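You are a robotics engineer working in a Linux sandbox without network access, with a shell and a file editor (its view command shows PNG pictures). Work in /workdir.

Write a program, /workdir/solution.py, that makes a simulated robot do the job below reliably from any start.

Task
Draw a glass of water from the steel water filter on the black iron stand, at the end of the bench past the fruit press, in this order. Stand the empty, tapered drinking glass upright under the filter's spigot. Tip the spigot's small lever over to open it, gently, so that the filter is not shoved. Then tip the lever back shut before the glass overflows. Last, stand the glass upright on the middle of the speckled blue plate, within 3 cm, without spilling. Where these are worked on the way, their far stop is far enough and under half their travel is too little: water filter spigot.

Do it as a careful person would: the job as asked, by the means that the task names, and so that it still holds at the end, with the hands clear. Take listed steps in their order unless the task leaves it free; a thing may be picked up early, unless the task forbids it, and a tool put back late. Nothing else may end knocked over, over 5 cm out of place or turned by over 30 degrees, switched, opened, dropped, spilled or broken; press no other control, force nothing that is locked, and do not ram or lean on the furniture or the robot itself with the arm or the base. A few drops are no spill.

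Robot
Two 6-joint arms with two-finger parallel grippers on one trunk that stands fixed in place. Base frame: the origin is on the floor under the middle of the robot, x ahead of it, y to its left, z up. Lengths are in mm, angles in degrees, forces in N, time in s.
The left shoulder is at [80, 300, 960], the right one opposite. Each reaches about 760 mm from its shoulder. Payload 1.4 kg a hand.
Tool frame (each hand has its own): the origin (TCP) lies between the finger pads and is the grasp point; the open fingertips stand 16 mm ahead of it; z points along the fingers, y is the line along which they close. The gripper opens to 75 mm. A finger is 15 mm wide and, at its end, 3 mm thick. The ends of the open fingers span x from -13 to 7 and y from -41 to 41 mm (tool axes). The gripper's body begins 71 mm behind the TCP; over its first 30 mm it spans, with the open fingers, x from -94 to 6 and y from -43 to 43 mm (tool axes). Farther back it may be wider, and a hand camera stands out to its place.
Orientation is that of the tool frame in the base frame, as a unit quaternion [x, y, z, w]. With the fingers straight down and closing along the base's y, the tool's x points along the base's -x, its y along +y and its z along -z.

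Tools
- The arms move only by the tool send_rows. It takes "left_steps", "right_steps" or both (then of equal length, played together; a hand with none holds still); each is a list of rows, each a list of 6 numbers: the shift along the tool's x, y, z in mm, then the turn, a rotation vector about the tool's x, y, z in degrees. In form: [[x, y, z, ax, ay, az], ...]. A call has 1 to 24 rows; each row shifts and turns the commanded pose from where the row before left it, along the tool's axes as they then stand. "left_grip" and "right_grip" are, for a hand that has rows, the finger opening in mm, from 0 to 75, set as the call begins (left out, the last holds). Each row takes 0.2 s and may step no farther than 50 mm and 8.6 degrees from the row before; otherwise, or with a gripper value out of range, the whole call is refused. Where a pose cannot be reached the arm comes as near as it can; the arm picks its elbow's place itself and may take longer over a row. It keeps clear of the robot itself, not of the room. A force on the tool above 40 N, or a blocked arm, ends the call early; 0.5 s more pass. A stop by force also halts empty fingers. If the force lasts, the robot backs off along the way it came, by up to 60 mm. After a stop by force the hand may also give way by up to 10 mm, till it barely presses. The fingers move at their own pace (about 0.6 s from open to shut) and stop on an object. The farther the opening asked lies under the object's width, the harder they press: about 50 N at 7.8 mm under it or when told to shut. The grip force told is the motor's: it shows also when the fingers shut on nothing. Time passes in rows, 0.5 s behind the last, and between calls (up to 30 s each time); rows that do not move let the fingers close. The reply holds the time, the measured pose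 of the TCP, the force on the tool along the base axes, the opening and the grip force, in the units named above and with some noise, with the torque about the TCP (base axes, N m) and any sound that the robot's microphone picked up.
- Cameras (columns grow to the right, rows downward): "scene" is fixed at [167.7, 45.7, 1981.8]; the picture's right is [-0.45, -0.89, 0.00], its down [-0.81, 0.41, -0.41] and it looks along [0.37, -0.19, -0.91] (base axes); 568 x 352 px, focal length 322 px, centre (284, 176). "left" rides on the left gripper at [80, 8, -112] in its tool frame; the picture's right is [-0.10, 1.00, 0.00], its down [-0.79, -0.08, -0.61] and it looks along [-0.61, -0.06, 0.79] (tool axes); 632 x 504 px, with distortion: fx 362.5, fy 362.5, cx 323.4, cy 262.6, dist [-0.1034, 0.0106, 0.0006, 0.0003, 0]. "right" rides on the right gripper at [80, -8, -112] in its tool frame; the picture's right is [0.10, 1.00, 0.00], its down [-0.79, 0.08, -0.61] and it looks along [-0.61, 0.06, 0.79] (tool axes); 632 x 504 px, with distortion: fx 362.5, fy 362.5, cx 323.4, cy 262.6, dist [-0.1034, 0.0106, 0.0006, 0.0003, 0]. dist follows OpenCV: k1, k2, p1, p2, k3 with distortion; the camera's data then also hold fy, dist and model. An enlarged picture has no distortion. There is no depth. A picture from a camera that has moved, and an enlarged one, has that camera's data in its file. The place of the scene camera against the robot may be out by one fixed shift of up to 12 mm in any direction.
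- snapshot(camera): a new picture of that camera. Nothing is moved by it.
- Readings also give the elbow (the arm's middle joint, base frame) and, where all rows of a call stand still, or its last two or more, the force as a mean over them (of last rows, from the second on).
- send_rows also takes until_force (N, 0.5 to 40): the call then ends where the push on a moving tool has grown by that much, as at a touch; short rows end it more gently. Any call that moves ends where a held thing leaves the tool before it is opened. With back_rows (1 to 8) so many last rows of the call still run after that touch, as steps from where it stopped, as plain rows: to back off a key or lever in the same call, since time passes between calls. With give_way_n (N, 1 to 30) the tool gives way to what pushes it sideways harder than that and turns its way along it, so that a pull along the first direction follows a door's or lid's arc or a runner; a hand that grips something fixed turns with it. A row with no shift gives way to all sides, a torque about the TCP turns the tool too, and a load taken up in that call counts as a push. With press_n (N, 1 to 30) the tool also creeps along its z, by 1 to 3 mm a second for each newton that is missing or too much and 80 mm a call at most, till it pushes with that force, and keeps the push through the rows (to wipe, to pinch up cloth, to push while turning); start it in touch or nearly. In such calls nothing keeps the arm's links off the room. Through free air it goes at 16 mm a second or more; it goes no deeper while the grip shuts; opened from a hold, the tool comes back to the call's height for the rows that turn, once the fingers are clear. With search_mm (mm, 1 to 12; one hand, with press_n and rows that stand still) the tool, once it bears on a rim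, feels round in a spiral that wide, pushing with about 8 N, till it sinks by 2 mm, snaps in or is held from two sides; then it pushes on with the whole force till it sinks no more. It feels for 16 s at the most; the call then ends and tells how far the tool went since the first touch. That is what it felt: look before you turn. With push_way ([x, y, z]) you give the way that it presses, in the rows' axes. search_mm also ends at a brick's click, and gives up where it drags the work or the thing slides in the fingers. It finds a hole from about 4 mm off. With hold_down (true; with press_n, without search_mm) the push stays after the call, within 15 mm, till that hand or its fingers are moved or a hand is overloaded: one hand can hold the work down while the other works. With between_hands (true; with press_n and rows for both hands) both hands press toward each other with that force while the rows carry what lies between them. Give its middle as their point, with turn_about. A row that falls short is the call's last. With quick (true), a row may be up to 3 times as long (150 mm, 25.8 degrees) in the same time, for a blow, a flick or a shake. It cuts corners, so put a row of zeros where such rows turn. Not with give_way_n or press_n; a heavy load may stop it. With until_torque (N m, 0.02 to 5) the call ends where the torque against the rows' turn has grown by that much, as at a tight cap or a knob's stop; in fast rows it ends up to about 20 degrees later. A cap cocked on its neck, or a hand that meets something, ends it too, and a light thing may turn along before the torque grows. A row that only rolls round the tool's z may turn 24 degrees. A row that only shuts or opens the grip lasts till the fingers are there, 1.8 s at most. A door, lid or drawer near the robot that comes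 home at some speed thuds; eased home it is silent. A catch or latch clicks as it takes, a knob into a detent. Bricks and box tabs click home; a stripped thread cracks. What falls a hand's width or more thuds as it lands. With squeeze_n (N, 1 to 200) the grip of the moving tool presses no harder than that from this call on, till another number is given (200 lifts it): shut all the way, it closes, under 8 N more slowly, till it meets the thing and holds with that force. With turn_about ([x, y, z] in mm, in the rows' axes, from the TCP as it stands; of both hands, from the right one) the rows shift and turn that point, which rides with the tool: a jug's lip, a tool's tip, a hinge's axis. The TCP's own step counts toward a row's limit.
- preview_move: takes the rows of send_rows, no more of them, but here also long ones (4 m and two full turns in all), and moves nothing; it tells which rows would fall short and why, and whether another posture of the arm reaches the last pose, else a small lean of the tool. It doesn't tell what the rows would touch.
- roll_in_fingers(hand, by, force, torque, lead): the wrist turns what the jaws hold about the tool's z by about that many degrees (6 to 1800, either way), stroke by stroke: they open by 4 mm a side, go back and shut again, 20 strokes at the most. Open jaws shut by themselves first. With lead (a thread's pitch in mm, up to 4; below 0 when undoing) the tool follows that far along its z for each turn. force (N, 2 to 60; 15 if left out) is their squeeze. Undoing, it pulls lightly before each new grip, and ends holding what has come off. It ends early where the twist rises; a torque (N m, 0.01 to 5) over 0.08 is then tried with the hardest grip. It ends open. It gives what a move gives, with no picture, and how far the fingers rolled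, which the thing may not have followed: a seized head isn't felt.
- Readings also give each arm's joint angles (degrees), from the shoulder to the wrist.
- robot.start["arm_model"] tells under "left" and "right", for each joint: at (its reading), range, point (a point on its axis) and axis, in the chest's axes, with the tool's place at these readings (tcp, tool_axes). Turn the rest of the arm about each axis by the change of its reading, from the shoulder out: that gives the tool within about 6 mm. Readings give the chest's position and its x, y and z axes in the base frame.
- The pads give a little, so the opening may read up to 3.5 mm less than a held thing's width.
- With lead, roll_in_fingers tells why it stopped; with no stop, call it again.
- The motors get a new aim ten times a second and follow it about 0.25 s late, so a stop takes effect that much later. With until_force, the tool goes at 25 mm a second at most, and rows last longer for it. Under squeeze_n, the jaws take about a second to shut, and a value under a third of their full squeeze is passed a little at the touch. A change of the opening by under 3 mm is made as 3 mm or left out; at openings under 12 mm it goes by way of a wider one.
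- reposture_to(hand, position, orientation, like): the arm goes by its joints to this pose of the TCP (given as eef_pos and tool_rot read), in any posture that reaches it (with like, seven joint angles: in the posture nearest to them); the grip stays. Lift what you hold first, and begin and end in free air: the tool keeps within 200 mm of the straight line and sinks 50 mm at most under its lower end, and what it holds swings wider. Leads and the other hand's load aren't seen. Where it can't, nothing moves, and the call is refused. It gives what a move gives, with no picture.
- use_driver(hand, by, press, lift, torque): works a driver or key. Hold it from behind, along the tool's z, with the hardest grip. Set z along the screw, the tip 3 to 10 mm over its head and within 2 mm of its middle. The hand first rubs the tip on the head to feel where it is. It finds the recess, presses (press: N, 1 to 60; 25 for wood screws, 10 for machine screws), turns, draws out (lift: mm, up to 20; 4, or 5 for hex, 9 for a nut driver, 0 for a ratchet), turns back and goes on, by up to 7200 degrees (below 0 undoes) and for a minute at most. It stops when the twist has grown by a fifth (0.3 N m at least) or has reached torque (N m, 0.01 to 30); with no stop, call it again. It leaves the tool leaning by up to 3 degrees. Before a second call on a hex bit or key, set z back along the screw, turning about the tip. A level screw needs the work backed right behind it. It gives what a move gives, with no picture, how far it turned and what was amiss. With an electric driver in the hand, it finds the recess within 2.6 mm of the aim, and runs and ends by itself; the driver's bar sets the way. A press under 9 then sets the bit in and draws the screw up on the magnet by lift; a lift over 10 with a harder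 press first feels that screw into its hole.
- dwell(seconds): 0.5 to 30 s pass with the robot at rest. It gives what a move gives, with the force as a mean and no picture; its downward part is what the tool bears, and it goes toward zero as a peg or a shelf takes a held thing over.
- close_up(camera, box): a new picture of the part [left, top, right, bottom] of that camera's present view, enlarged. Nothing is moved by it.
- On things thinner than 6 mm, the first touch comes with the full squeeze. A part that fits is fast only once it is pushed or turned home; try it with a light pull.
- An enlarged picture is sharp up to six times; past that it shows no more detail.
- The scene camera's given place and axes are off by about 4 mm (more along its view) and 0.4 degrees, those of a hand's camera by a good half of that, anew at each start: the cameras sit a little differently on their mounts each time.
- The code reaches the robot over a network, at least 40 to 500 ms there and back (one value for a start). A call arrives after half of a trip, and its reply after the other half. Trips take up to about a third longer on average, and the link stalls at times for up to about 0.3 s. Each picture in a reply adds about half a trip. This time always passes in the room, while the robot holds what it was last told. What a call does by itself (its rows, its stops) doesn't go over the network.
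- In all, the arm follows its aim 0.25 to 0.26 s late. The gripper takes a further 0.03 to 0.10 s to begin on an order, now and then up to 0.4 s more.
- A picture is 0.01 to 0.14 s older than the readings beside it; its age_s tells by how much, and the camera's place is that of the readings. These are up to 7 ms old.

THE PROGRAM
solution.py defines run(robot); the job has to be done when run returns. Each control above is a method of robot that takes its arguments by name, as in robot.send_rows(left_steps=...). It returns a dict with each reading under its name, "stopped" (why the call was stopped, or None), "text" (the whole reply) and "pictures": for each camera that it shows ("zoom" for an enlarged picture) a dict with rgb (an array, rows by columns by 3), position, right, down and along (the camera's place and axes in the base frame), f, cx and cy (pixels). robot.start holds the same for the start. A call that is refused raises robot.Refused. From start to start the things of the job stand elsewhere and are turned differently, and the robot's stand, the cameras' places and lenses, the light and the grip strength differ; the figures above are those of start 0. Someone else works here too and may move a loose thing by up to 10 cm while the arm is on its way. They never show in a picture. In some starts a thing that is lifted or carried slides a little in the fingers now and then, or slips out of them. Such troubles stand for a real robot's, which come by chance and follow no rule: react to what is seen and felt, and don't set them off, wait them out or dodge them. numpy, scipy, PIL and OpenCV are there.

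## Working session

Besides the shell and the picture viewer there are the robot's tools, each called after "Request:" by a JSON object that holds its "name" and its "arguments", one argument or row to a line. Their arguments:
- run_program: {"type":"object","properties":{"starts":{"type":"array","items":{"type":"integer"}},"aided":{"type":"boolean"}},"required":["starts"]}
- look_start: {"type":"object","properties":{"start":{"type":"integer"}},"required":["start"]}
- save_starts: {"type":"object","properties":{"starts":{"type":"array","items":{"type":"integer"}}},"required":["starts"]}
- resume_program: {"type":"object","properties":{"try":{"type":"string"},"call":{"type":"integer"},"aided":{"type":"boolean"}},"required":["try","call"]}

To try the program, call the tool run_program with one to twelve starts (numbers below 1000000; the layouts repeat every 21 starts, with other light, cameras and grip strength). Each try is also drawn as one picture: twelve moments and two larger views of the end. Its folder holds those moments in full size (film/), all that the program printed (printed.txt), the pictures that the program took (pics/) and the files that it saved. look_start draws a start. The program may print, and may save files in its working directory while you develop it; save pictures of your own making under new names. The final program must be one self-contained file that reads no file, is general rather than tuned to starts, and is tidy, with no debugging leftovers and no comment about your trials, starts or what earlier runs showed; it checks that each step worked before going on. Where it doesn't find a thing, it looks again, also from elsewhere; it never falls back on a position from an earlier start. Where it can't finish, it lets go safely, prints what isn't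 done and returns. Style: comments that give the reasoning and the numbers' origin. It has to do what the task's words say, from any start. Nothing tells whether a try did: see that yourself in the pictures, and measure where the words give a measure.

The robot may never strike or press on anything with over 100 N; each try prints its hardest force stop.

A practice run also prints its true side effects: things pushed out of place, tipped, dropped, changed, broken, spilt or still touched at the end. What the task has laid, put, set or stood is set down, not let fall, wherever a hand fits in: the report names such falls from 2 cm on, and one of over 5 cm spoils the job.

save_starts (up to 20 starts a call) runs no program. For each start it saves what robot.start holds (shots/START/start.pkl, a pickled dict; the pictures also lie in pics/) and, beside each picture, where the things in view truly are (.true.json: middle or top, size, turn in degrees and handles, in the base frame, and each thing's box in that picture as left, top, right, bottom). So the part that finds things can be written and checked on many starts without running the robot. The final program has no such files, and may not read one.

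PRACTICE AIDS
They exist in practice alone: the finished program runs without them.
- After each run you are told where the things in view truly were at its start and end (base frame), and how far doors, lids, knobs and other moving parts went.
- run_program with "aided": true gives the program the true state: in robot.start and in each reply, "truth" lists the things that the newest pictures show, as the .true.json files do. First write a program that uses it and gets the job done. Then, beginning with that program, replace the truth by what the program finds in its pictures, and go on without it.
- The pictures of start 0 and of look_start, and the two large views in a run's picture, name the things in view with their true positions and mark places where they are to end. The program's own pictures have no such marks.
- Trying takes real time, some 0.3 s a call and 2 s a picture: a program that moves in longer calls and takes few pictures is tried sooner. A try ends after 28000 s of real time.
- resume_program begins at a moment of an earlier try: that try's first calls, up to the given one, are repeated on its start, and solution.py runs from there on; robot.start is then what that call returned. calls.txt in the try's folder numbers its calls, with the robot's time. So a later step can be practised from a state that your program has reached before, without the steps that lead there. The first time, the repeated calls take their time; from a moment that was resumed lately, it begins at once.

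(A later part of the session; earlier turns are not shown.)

```bash
cd /workdir; sed -n 1000,1431p solution.py
```

```text
    def approach(self, glass):
        """The heading along which to take the glass.

        Straight out is best. A near glass is taken aslant, for an upper arm that leans
        back by over 22 degrees puts the elbow behind the robot, where no camera looks.
        """
        radial = self.hand.radial(glass)
        for yaw in radial + self.hand.side * np.arange(0, 51, 10):
            postures = [self.hand.solve(*self.beside(glass, yaw, back, self.GRASP, self.PITCH)) for back in (65, 0)]
            if all(angles is not None and angles[1] > -22 for angles in postures):
                break
        return yaw

    def overlook(self, guess):
        """Look for the glass from above its rim, where a glass that has been moved is not in the way."""
        hand = self.hand
        for _ in range(3):
            guess = np.r_[guess[:2], self.bench[2:]]
            yaw = np.clip(self.approach(guess), hand.radial(guess) - 35, hand.radial(guess) + 35)
            # Steeply from near by, or flatter and from farther off where the arm does not reach that.
            poses = [self.beside(guess, yaw, *view) for view in ((110, 150, 52), (170, 140, 36))]
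            poses = [pose for pose in poses if hand.solve(*pose) is not None]
            if not poses:
                break
            self.lift_hand()
            hand.swing(*poses[0])
            state = hand.seek(GLASS, guess, (120, 120))  # it may have been moved by 10 cm
            if state is None or apart(state, guess) < 40:  # else look again, with it in the picture's middle
                return state
            guess = state
        return None

    def face_glass(self):
        """Stand off from the glass, far enough to see all of it and to leave the watcher's view free."""
        self.hand.move(*self.beside(self.glass, self.approach(self.glass), 115, 95, self.PITCH), stride=20)
        self.facing = True

    def find_glass(self):
        """Measure the standing glass from where the hand is, or else wherever there is a hint of it."""
        state = self.hand.sight_standing(GLASS, self.glass, 25) if self.facing else None
        if state is None:
            sightings = map(self.overlook, self.hints(GLASS, self.glass))
            state = next((seen for seen in sightings if seen is not None), None)
        if state is None:
            raise Trouble("no standing glass is to be seen")
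        self.glass = state

    def find_plate(self):
        self.plate = next(self.hints(PLATE), None)
        if self.plate is None:
            raise Trouble("the plate is not to be seen")

    # ------------------------------------------------------------ handling the glass

    def pick(self):
        """Close in on the glass in steps, measuring it anew after each, and grip it."""
        hand, yaw = self.hand, self.approach(self.glass)
        if hand.opening < 73:
            hand.grip(75)
        # 65 mm off the fingertips are in front of the glass, and 34 mm off they have 1 cm of room. They stop
        # short of its axis, within 5 mm: a deeper grip would bring the gripper's top up against the spigot.
        for back, stride, tolerance in [(65, 25, 5), (34, 10, 2.5)] + 3 * [(4, 10, 2.5)]:
            hand.reach(*self.beside(self.glass, yaw, back, self.GRASP, self.PITCH), stride, tolerance)
            self.facing = True
            state = hand.sight_standing(GLASS, self.glass, 15)
            if state is None:
                raise Trouble("the glass is no longer where the hand was going")
            self.glass = state
            if np.linalg.norm(self.beside(state, yaw, 4, self.GRASP, self.PITCH)[0] - hand.place) < 5:
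                break
        else:
            raise Trouble("the fingers do not get around the glass")
        self.bench[2] = self.glass[2]  # as this hand reads heights, in this posture
        hand.grip(0, squeeze=45)  # ten times the full glass's weight
        self.hold = Hold(hand, self.glass)
        self.check_hold()

    def check_hold(self):
        """See that the glass is in the fingers, and where: it may have slid."""
        hand, held = self.hand, self.hold.check()
        self.glass = self.hold.glass()
        if not held:
            # Fingers that have ridden up off the glass must not open inside its rim.
            self.hold = None
            hand.relax()
            hand.move(hand.place + 15 * UP, stride=8)
            raise Trouble("the glass is not in the fingers")

    def carry(self, place, height, yaw=None, stride=18, firm=True):
        """Bring the glass to a height over the bench at this place, with the fingers along `yaw`.

        At 18 mm a row, eased, the water's surface tilts by about a degree. `firm` asks for a new
        grip after a slide; without it, the glass is lifted again as it now sits.
        """
        hand, hold, goal = self.hand, self.hold, np.r_[place[:2], self.bench[2] + height]
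        hand.bear(GLASS.WEIGHT + 0.0098 * self.water)
        for _ in range(16):  # twice the stages of the longest way
            foot = hold.glass()[:3]
            lifting = foot[2] < goal[2] - 10
            share = 0 if lifting else 1 / max(np.ceil(apart(foot, goal) / self.STAGE), 1)
            twist = 0 if yaw is None else share * (yaw - heading(hand.axes[:, 2]))
            pose = hold.pose(np.r_[(foot + share * (goal - foot))[:2], goal[2]], twist)
            # The joints' friction leaves 2 or 3 mm of error, so only the last stage asks for that little.
            free, seat = hand.reach(*pose, 8 if lifting else stride, 3.5 if share == 1 else 6), hold.foot
            self.check_hold()
            if firm and hold.slid():
                raise Trouble("the glass has slid in the fingers")
            if free and np.linalg.norm(self.glass[:3] - goal) < 7:
                return
            # A glass that has slid down stands on the bench and is lifted again; else something is in the way.
            if np.linalg.norm(hold.foot - seat) < 4 and (not free or np.linalg.norm(self.glass[:3] - foot) < 3):
                break
        hand.move(hand.place - 15 * level(heading(hand.axes[:, 2])), stride=8)  # so as not to scrape down along it
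        raise Trouble("the glass is held up on its way")

    def lower(self, place, height=0.0):
        """Lower the glass onto a top at this height over the bench.

        Friction swamps the force readings, but the soft joints tell instead: once the arm stops
        bearing the weight, a glass that does not stand yet sinks on, by 15 mm or more.
        """
        hand, hold = self.hand, self.hold
        foot = np.r_[place[:2], self.bench[2] + height]
        for _ in range(4):
            hand.move(*hold.pose(foot), stride=4, free=False)
            hand.bear(0)
            self.glass = hold.glass()
            if self.glass[2] > foot[2] - 4:
                break
            foot[2] = self.glass[2] - 2

    def set_down(self, place, height=0.0):
        """Bring the glass exactly over a place, stand it there and let it go."""
        self.carry(place, height + 8, stride=8, firm=False)
        self.lower(place, height)
        self.let_go()

    def avoid_rim(self):
        """Bring a held glass that is near the plate's rim well inside or outside of it."""
        if self.hold is None:
            return
        self.hand.pause(1)  # fingers that have lost it take a moment to shut
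        self.check_hold()
        off = np.inf if self.plate is None else max(apart(self.glass, self.plate), 1.0)
        if off < PLATE.RADIUS + GLASS.FOOT + 20:
            wanted = min(off, self.SHORT) if off < PLATE.RADIUS - GLASS.FOOT else self.AROUND_PLATE
            place = self.plate[:3] + (self.glass - self.plate)[:3] * wanted / off
            if apart(place, self.glass) > 15 and self.hand.reaches(place):
                self.carry(place, self.HIGH, firm=False)

    def put_down(self):
        """Stand a glass that is still held on what lies under it."""
        if self.hold is not None:
            self.glass = self.hold.glass()
            on_plate = self.plate is not None and apart(self.glass, self.plate) < PLATE.RADIUS
            self.lower(self.glass, PLATE.WELL if on_plate else 0.0)

    def let_go(self):
        """Open the hand and draw it back, until the fingertips are 2 cm from a glass that was in it."""
        hand, slid = self.hand, self.hold is not None and self.hold.slid()
        self.hold, self.facing = None, False
        hand.relax()
        hand.grip(75)
        yaw = heading(hand.axes[:, 2])
        if slid:  # up by the rim, the open fingers have only 2 mm of room and would drag the glass along
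            foot = np.r_[self.glass[:2], max(self.glass[2], self.bench[2])]
            hand.move(*self.beside(foot, yaw, 4, self.GRASP, self.PITCH), stride=8)
        if hand.axes[2, 2] > -0.7:  # a steeper hand is above everything
            hand.move(hand.place - 75 * level(yaw) + 6 * UP, stride=12)

    # ------------------------------------------------------------ under the spigot

    def spot(self):
        """The place on the bench for the glass: 7 mm in front of the nozzle, to keep the gripper from the filter."""
        return self.spigot[:3] - 10 * level(self.spigot[5]) - SPIGOT.HEIGHT * UP

    def in_lane(self, place):
        """A place, drawn back to the lane if it lies farther out."""
        front = level(self.spigot[5])
        return place[:3] - front * max((place[:3] - self.spot()) @ front + self.LANE, 0)

    def lane_end(self):
        """The place from which the glass goes in under the spigot."""
        return self.spot() - self.LANE * level(self.hand.radial(self.spigot))

    def fill_glass(self):
        """Stand the glass under the spigot and fill it, leaving out what is already done."""
        self.shut_spigot()
        if self.water < self.GLASSFUL:
            self.find_spigot()
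            self.find_glass()
            if apart(self.glass, self.spot()) > 12:  # a little stricter than the check before the lever is opened
                self.stand_under_spigot()
            self.draw_water()

    def stand_under_spigot(self):
        """Carry the glass along the lane, and then straight in between the stand's legs."""
        self.pick()
        yaw, spot = self.hand.radial(self.spigot), self.spot()
        if apart(self.glass, spot) > 60:  # a nearer one has nothing in its way
            near_plate = self.plate is not None and min(
                apart(self.plate, place) for place in (self.glass, self.in_lane(self.glass))) < self.AROUND_PLATE
            height = self.HIGH if near_plate else self.LOW
            self.carry(self.in_lane(self.glass), height)
            self.carry(self.lane_end(), height, yaw)
            self.carry(self.glass, self.LOW)
        self.carry(spot, self.LOW, yaw, stride=12)
        self.set_down(spot)

    def post_watcher(self):
        """Put the left hand where it sees the glass from the side, past the press and under the right arm.

        Gives the glass's state as that hand sees it.
        """
        watcher = self.other
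        watcher.rise(self.bench[2] + self.CLEAR)
        # Both lines of sight pass in front of the press. From 56 cm off, the hand keeps clear of the other arm.
        for yaw in self.spigot[5] + np.array([-58, -66]):
            place, axes = self.beside(self.spot(), yaw, 560, self.CLEAR, 35)
            watcher.swing(place, axes)
            watcher.move(place - 55 * UP)
            # A wrist that is 6 degrees off puts things 8 cm off at this range.
            state = watcher.sight(GLASS, np.r_[self.glass[:3], 0, 0, 0], 90)
            state = None if state is None else watcher.sight(GLASS, state, 30)
            if state is not None:
                return state
            watcher.move(place)
        raise Trouble("the left hand does not see the glass under the spigot")

    def stays(self, watched):
        """Whether the watcher still sees the glass's rim within 7 mm of where it was."""
        state, view = self.other.sight(GLASS, watched, 20), self.other.view()
        if state is None:
            return False
        rims = view.project([seen[:3] + turn(seen[3:6]) @ (GLASS.HEIGHT * UP) for seen in (state, watched)])
        return apart(*rims) < 7 * view.scale(watched[:3])

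    # ------------------------------------------------------------ the lever

    def at_lever(self, pitch, back=0.0, up=0.0):
        """The pose that pinches the lever by its sides. All pitches lie on one circle around its pivot."""
        frame = turn(self.spigot[5] * UP)
        place = self.spigot[:3] + frame @ (turn([0, pitch, 0]) @ self.PINCH + [-back, 0, up])
        return place, frame @ attitude(0, pitch)

    def sight_lever(self, pitch, back):
        """Measure the spigot from this far in front of the lever."""
        self.hand.reach(*self.at_lever(pitch, back, 3), 10, 3)
        state = self.hand.sight_standing(SPIGOT, self.spigot, 15)
        if state is None:
            raise Trouble("the spigot is no longer where the hand was going")
        self.spigot = state

    def pinches(self):
        """Whether the fingers are on the 12 mm lever. Shut, they have passed over it; at 24, they hold the block."""
        return 9 < self.hand.opening < 15

    def pinch(self, pitch):
        """Grip the lever hard, a little higher or lower after a miss."""
        for _ in range(3):
            self.hand.grip(0)
            if self.pinches():
                return
            self.spigot[2] += 4 if self.hand.opening > 12 else -4
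            self.hand.move(*self.at_lever(pitch), stride=5, grip=34)
        raise Trouble("the fingers do not get hold of the lever")

    def tip(self, start, end):
        """Turn the pinched lever about its pivot, and let it snap home. Gives the time at which the turn ended.

        A push that is hard enough to tip the lever can slide the whole filter on its stand; a twist cannot.
        """
        self.hand.trace(lambda t: self.at_lever(start + (end - start) * t), abs(end - start) / 7, free=False)
        ended = self.hand.time
        self.hand.grip(26)  # 7 mm of room on each side
        return ended

    def draw_water(self):
        """Open the spigot over the glass, and shut it when the portion has run."""
        hand = self.hand
        self.face_glass()
        watched = self.post_watcher()
        self.find_glass()
        self.facing = False
        hand.move(*self.at_lever(0, 100, 5), stride=25, grip=34)
        # Two looks on the way in, so that the last 28 mm are gone in the posture in which it was measured.
        self.sight_lever(-12, 55)
        self.sight_lever(self.SHUT_PITCH, 28)
        # The rim is 32 mm in radius inside; take off the nozzle's 6 and a centimetre for the arm's error.
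        if apart(self.glass, self.spot()) > 15:
            raise Trouble("the glass does not stand under the nozzle")
        self.stood = True
        if not hand.reach(*self.at_lever(self.SHUT_PITCH), 5, 2):
            raise Trouble("the hand is held up on its way to the lever")
        self.pinch(self.SHUT_PITCH)
        if not self.stays(watched):
            raise Trouble("the glass has been moved from under the spigot")
        gauge, before, clicks = Gauge(self.other, watched), self.water, hand.clicks

        self.open_since = hand.time  # from here on, any mishap has the lever tipped back first
        self.open_since = self.tip(self.SHUT_PITCH, self.OPEN_PITCH) - self.OPENING
        snapped = hand.clicks > clicks
        self.pinch(self.OPEN_PITCH)
        self.let_run(gauge)
        self.shut_spigot()

        # If no surface shows, the clock's figure stands, provided that the lever was heard to snap open.
        self.water = gauge.read() or (self.water if snapped else before)
        print(f"The glass holds about {self.water:.0f} ml.")
        if self.water < self.GLASSFUL:
            raise Trouble("too little water has run")
        self.park(self.other)
        hand.move(*self.at_lever(0, 100, 5), stride=25, grip=75)
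        self.face_glass()

    def let_run(self, gauge):
        """Wait until the water that runs while the lever is tipped back will just complete the portion.

        It reckons on from the last good reading, so a gauge that shows nothing leaves it to the clock.
        """
        hand, when, water, flow = self.hand, self.open_since, self.water, self.FLOW
        lap = 2.0  # seconds that a reading takes, until one has been timed
        while (left := when + (self.PORTION - water) / flow - self.SHUTTING - hand.time) > lap:
            asked, reading = hand.time, gauge.read()
            hand.pause(0.5)  # pictures come without the time
            lap = hand.time - asked
            # A reading that has hardly risen is not the water's surface.
            if reading > water + 0.3 * self.FLOW * (asked - when):
                when, water = asked + 0.3 * (lap - 0.5), reading  # the picture is taken early in the lap
                flow = max(self.FLOW, (water - self.water) / (when - self.open_since))
        time.sleep(max(left, 0))

    def shut_spigot(self):
        """Tip the lever back at once if it may be open, and only then take the time to look at it."""
        hand = self.hand
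        if self.open_since is None:
            return
        for _ in range(3):
            if not self.pinches():
                hand.move(*self.at_lever(self.OPEN_PITCH), stride=15, grip=34)
                self.pinch(self.OPEN_PITCH)
            ended = self.tip(self.OPEN_PITCH, self.SHUT_PITCH) - self.OPENING
            hand.move(*self.at_lever(-15, 40, 3), stride=20, grip=34)
            state = hand.sight_standing(SPIGOT, self.spigot, 15)
            self.spigot = self.spigot if state is None else state
            if SPIGOT.is_shut(hand.look(self.spigot[:3], 2 * SPIGOT.size), self.spigot):
                self.water, self.open_since = self.water + self.FLOW * (ended - self.open_since), None
                return
        raise Trouble("the spigot does not shut")

    # ------------------------------------------------------------ onto the plate

    def sight_plate(self, slack, enough=None):
        """Measure the plate with the hand's camera, around the glass in front of it."""
        state = self.hand.sight(PLATE, self.plate, slack, GLASS.points(self.glass), enough)
        if state is not None:
            self.plate = np.r_[state[:3], 0, 0, 0]
        return state is not None

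    def follow_plate(self):
        """Ask the scene camera where the plate now lies; if the arm hides it, the last place stands."""
        state = next(self.overhead.seek(PLATE, self.plate, (120, 120)), self.plate)
        self.plate = np.r_[state[:2], self.bench[2:]]

    def stand_on_plate(self):
        """Stand the full glass on the plate's middle. For a far plate, it is set down for the other hand to take."""
        self.find_plate()
        if not self.hand.reaches(self.plate):
            if not self.other.reaches(self.glass):
                self.fetch_glass()
                self.set_down(self.glass)
            self.park(self.hand)
            self.hand, self.other, self.facing = self.other, self.hand, False
        self.fetch_glass()
        self.carry_onto_plate()
        self.park(self.hand)
        off = self.off_middle()
        print(f"The glass stands {off:.0f} mm from the plate's middle.")
        # The task allows 30 mm; the rest is kept for the error of this measure.
        if off > 24:
            raise Trouble("the glass is too far from the plate's middle")
        self.served = True

    def fetch_glass(self):
        """Take the glass and carry it low, for as long as a plate that is moved by 10 cm cannot come in the way."""
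        self.find_glass()
        self.pick()
        if apart(self.glass, self.spot()) < self.LANE - 15:
            self.carry(self.lane_end(), self.LOW, stride=12)
        way, near = apart(self.glass, self.plate), self.AROUND_PLATE + 90
        if way > near + 30:
            place = self.in_lane(self.plate[:3] + (self.glass - self.plate)[:3] * near / way)
            self.carry(place, self.LOW, self.hand.radial(place))

    def carry_onto_plate(self):
        """Carry the glass over the rim and set it down, measuring the plate twice on the way."""
        hand = self.hand
        for _ in range(4):
            self.follow_plate()
            if not hand.reaches(self.plate):
                raise Trouble("the plate has been moved out of this hand's reach")
            yaw = hand.radial(self.plate)
            # From 7 cm short of the middle, the camera sees two thirds of the rim.
            self.carry(self.plate[:3] - 70 * level(yaw), self.HIGH, yaw)
            if self.sight_plate(45):
                break
        else:
            raise Trouble("the hand does not see the plate")
        self.bench[2] = self.plate[2]
        # Once inside the rim the glass can go lower. Only the far quarter of the rim shows from here.
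        self.carry(self.plate[:3] - 35 * level(yaw), self.HIGH - 10, stride=10, firm=False)
        if not self.sight_plate(15, enough=0.3):
            raise Trouble("the plate is no longer where the hand was going")
        self.set_down(self.plate[:3] - self.SHORT * level(yaw), PLATE.WELL)

    def off_middle(self):
        """How far the standing glass is from the plate's middle.

        The scene camera tells best, for it looks from above and its own error is the same for both.
        """
        plate = self.overhead.sight(PLATE, self.plate, 40)
        foot = None if plate is None else self.overhead.glass_on(plate)
        if foot is not None:
            return apart(foot, plate)
        self.find_glass()
        if not self.sight_plate(40):
            raise Trouble("the plate is not seen around the glass")
        return apart(self.glass, self.plate)


def run(robot):
    Job(robot).do()
```

```bash
cd /workdir; ls runs/034_start214; wc runs/034_start214/fits.txt; cut -c1-170 runs/034_start214/fits.txt | tail -60; cat runs/034_start214/printed.txt
```

```text
calls.txt
film
film.png
fits.txt
pics
printed.txt
solution.py
stream.pkl
  176  2632 12772 runs/034_start214/fits.txt
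[124] 238.1 fetch_glass>carry>reach r [ 557 -289 1005] w 64.8 g 563 -289 924 0 
  [125] held d [0 0 0 0 0] q 0.83 err [-11  -1  -3]
[126] 242.2 fetch_glass>carry>reach r [ 553 -220 1005] w 64.8 g 559 -221 925 0 
  [127] held d [ 0  0 -1  0  0] q 0.74 err [-11  -1  -4]
[128] 246.2 fetch_glass>carry>reach r [ 551 -152 1006] w 64.8 g 555 -154 924 2 
  [129] held d [-5 -2  1 -1  2] q 0.82 err [-12  -3  -2]
[130] 250.4 fetch_glass>carry>reach r [ 553  -83 1006] w 64.8 g 558 -85 925 0 
  [131] held d [0 0 0 0 0] q 0.79 err [-11  -2  -4]
[132] 253.6 set_down>carry>reach r [552 -83 999] w 64.8 g 557 -85 918 0 
  [133] held d [0 0 0 0 0] q 0.81 err [-10  -2  -4]
[134] 257.6 stand_on_plate>set_down>lower r [555 -83 991] w 64.8 g 559 -84 910 1 
[135] 259.7 set_down>lower>bear r [554 -83 989] w 64.8 g 559 -84 910 1 
[136] 260.9 set_down>let_go>grip r [553 -82 988] w 74.9 g 560 -84 910 0 
[137] 264.2 stand_on_plate>set_down>let_go r [ 483 -111  991] w 74.9 g 560 -84 910 0 
[138] 266.6 stand_on_plate>park>rise r [ 483 -112 1110] w 74.9 g 560 -84 910 0 
[139] 270.3 stand_on_plate>park>swing r [ 344 -300 1104] w 74.9 g 560 -84 910 0 
[140] 274.9 <genexpr>>overlook>swing l [ 465  -19 1056] w 75.1 g 560 -84 910 0 
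  [142] left Glass [552 -77 904] [-1.2  3.2  0. ] q 0.91 err [-8  7 -6]
[143] 280.1 fetch_glass>pick>reach l [508 -37 974] w 75.1 g 560 -84 910 0 
  [144] left Glass [575 -74 910] [-0.5 -0.3  0. ] q 0.84 err [15 10  0]
[145] 283.9 fetch_glass>pick>reach l [538 -56 970] w 75.1 g 560 -84 910 0 
  [146] left Glass [574 -74 909] [-0.3 -0.3  0. ] q 0.88 err [14 10 -1]
[147] 287.7 fetch_glass>pick>reach l [562 -77 974] w 75.1 g 560 -84 910 0 
  [148] left Glass [571 -75 908] [-0.2 -0.6  0. ] q 0.84 err [11  9 -2]
[149] 290.6 fetch_glass>pick>grip l [561 -79 974] w 66.1 g 560 -83 910 1 
  [150] held d [-1  4  2  1 -1] q 0.82 err [ 8 13 -3]
  [152] scene Plate [588 171 911] [0.2 0.1 0. ] q 0.98 err [-6  8  1]
[153] 296.8 carry_onto_plate>carry>bear l [560 -80 976] w 65.9 g 559 -83 910 2 
[154] 299.3 carry_onto_plate>carry>reach l [562 -79 995] w 65.9 g 559 -84 927 2 
[155] 300.9 carry_onto_plate>carry>reach l [ 560  -80 1007] w 65.9 g 558 -85 939 1 
  [156] held d [0 0 0 0 0] q 0.85 err [ 8 13  1]
[157] 304.9 carry_onto_plate>carry>reach l [ 550  -14 1007] w 65.9 g 548 -20 942 1 
  [158] held d [0 0 0 0 0] q 0.80 err [ 7 14 -1]
[159] 309.1 carry_onto_plate>carry>reach l [ 537   50 1008] w 65.3 g 535 46 943 1 
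  [160] held d [0 0 0 0 0] q 0.81 err [ 6 13 -2]
[161] 313.5 carry_onto_plate>carry>reach l [ 529  114 1008] w 65.3 g 527 112 945 1 
  [162] held d [-2  1 -1  1  1] q 0.74 err [ 5 12 -4]
[163] 317.6 carry_onto_plate>carry>reach l [ 519  179 1008] w 64.8 g 515 177 946 1 
  [164] held d [ 0 -3  0 -2  1] q 0.74 err [ 7  8 -6]
  [165] left Plate [601 175 897] [0.1 1.1 0. ] q 0.95 err [  7  12 -13]
[166] 323.7 carry_onto_plate>carry>reach l [562 176 990] w 64.8 g 558 175 928 1 
  [167] held d [0 0 0 0 0] q 0.60 err [ 7 10 -6]
  [168] left Plate [601 174 899] [0.2 1.  0. ] q 0.94 err [  7  11 -11]
[169] 329.6 set_down>carry>reach l [590 166 978] w 64.8 g 586 167 916 1 
  [170] held d [ -3   2 -11   3   8] q 0.60 err [  3   9 -16]
[171] 333.0 set_down>carry>reach l [583 169 986] w 64.8 g 579 167 920 5 
  [172] held d [ 4 -2 10 -4 -7] q 0.76 err [15  6 -3]
[173] 336.2 set_down>carry>reach l [588 168 986] w 64.8 g 584 168 923 2 
[174] 337.6 set_down>carry>reach l [588 167 978] w 64.8 g 584 168 916 1 
  [175] held d [ 0 -1  1 -1  0] q 0.59 err [ 8  6 -6]
[176] 341.3 carry_onto_plate>set_down>lower l [590 166 977] w 64.8 g 587 167 914 2 
[177] 343.3 set_down>lower>bear l [590 166 976] w 64.8 g 587 167 914 3 
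[178] 345.1 set_down>let_go>grip l [589 166 975] w 74.9 g 588 168 915 0 
[179] 348.3 carry_onto_plate>set_down>let_go l [516 181 981] w 74.9 g 588 168 915 0 
[180] 350.6 stand_on_plate>park>rise l [ 515  181 1086] w 74.9 g 588 168 915 0 
[181] 353.9 stand_on_plate>park>swing l [ 328  293 1088] w 74.9 g 588 168 915 0 
  [182] scene Plate [588 172 910] [0.2 0.1 0. ] q 0.98 err [-6  9  0]
  [183] scene Glass [583 176 942] [ 1.8 -0.2  0. ] q 0.88 err [-5  8 27]
PRINT The glass stands 9 mm from the plate's middle.
peak 140 MB cpu 64 s
The glass holds about 219 ml.
Trouble: the glass has slid in the fingers
The glass stands 9 mm from the plate's middle.
```

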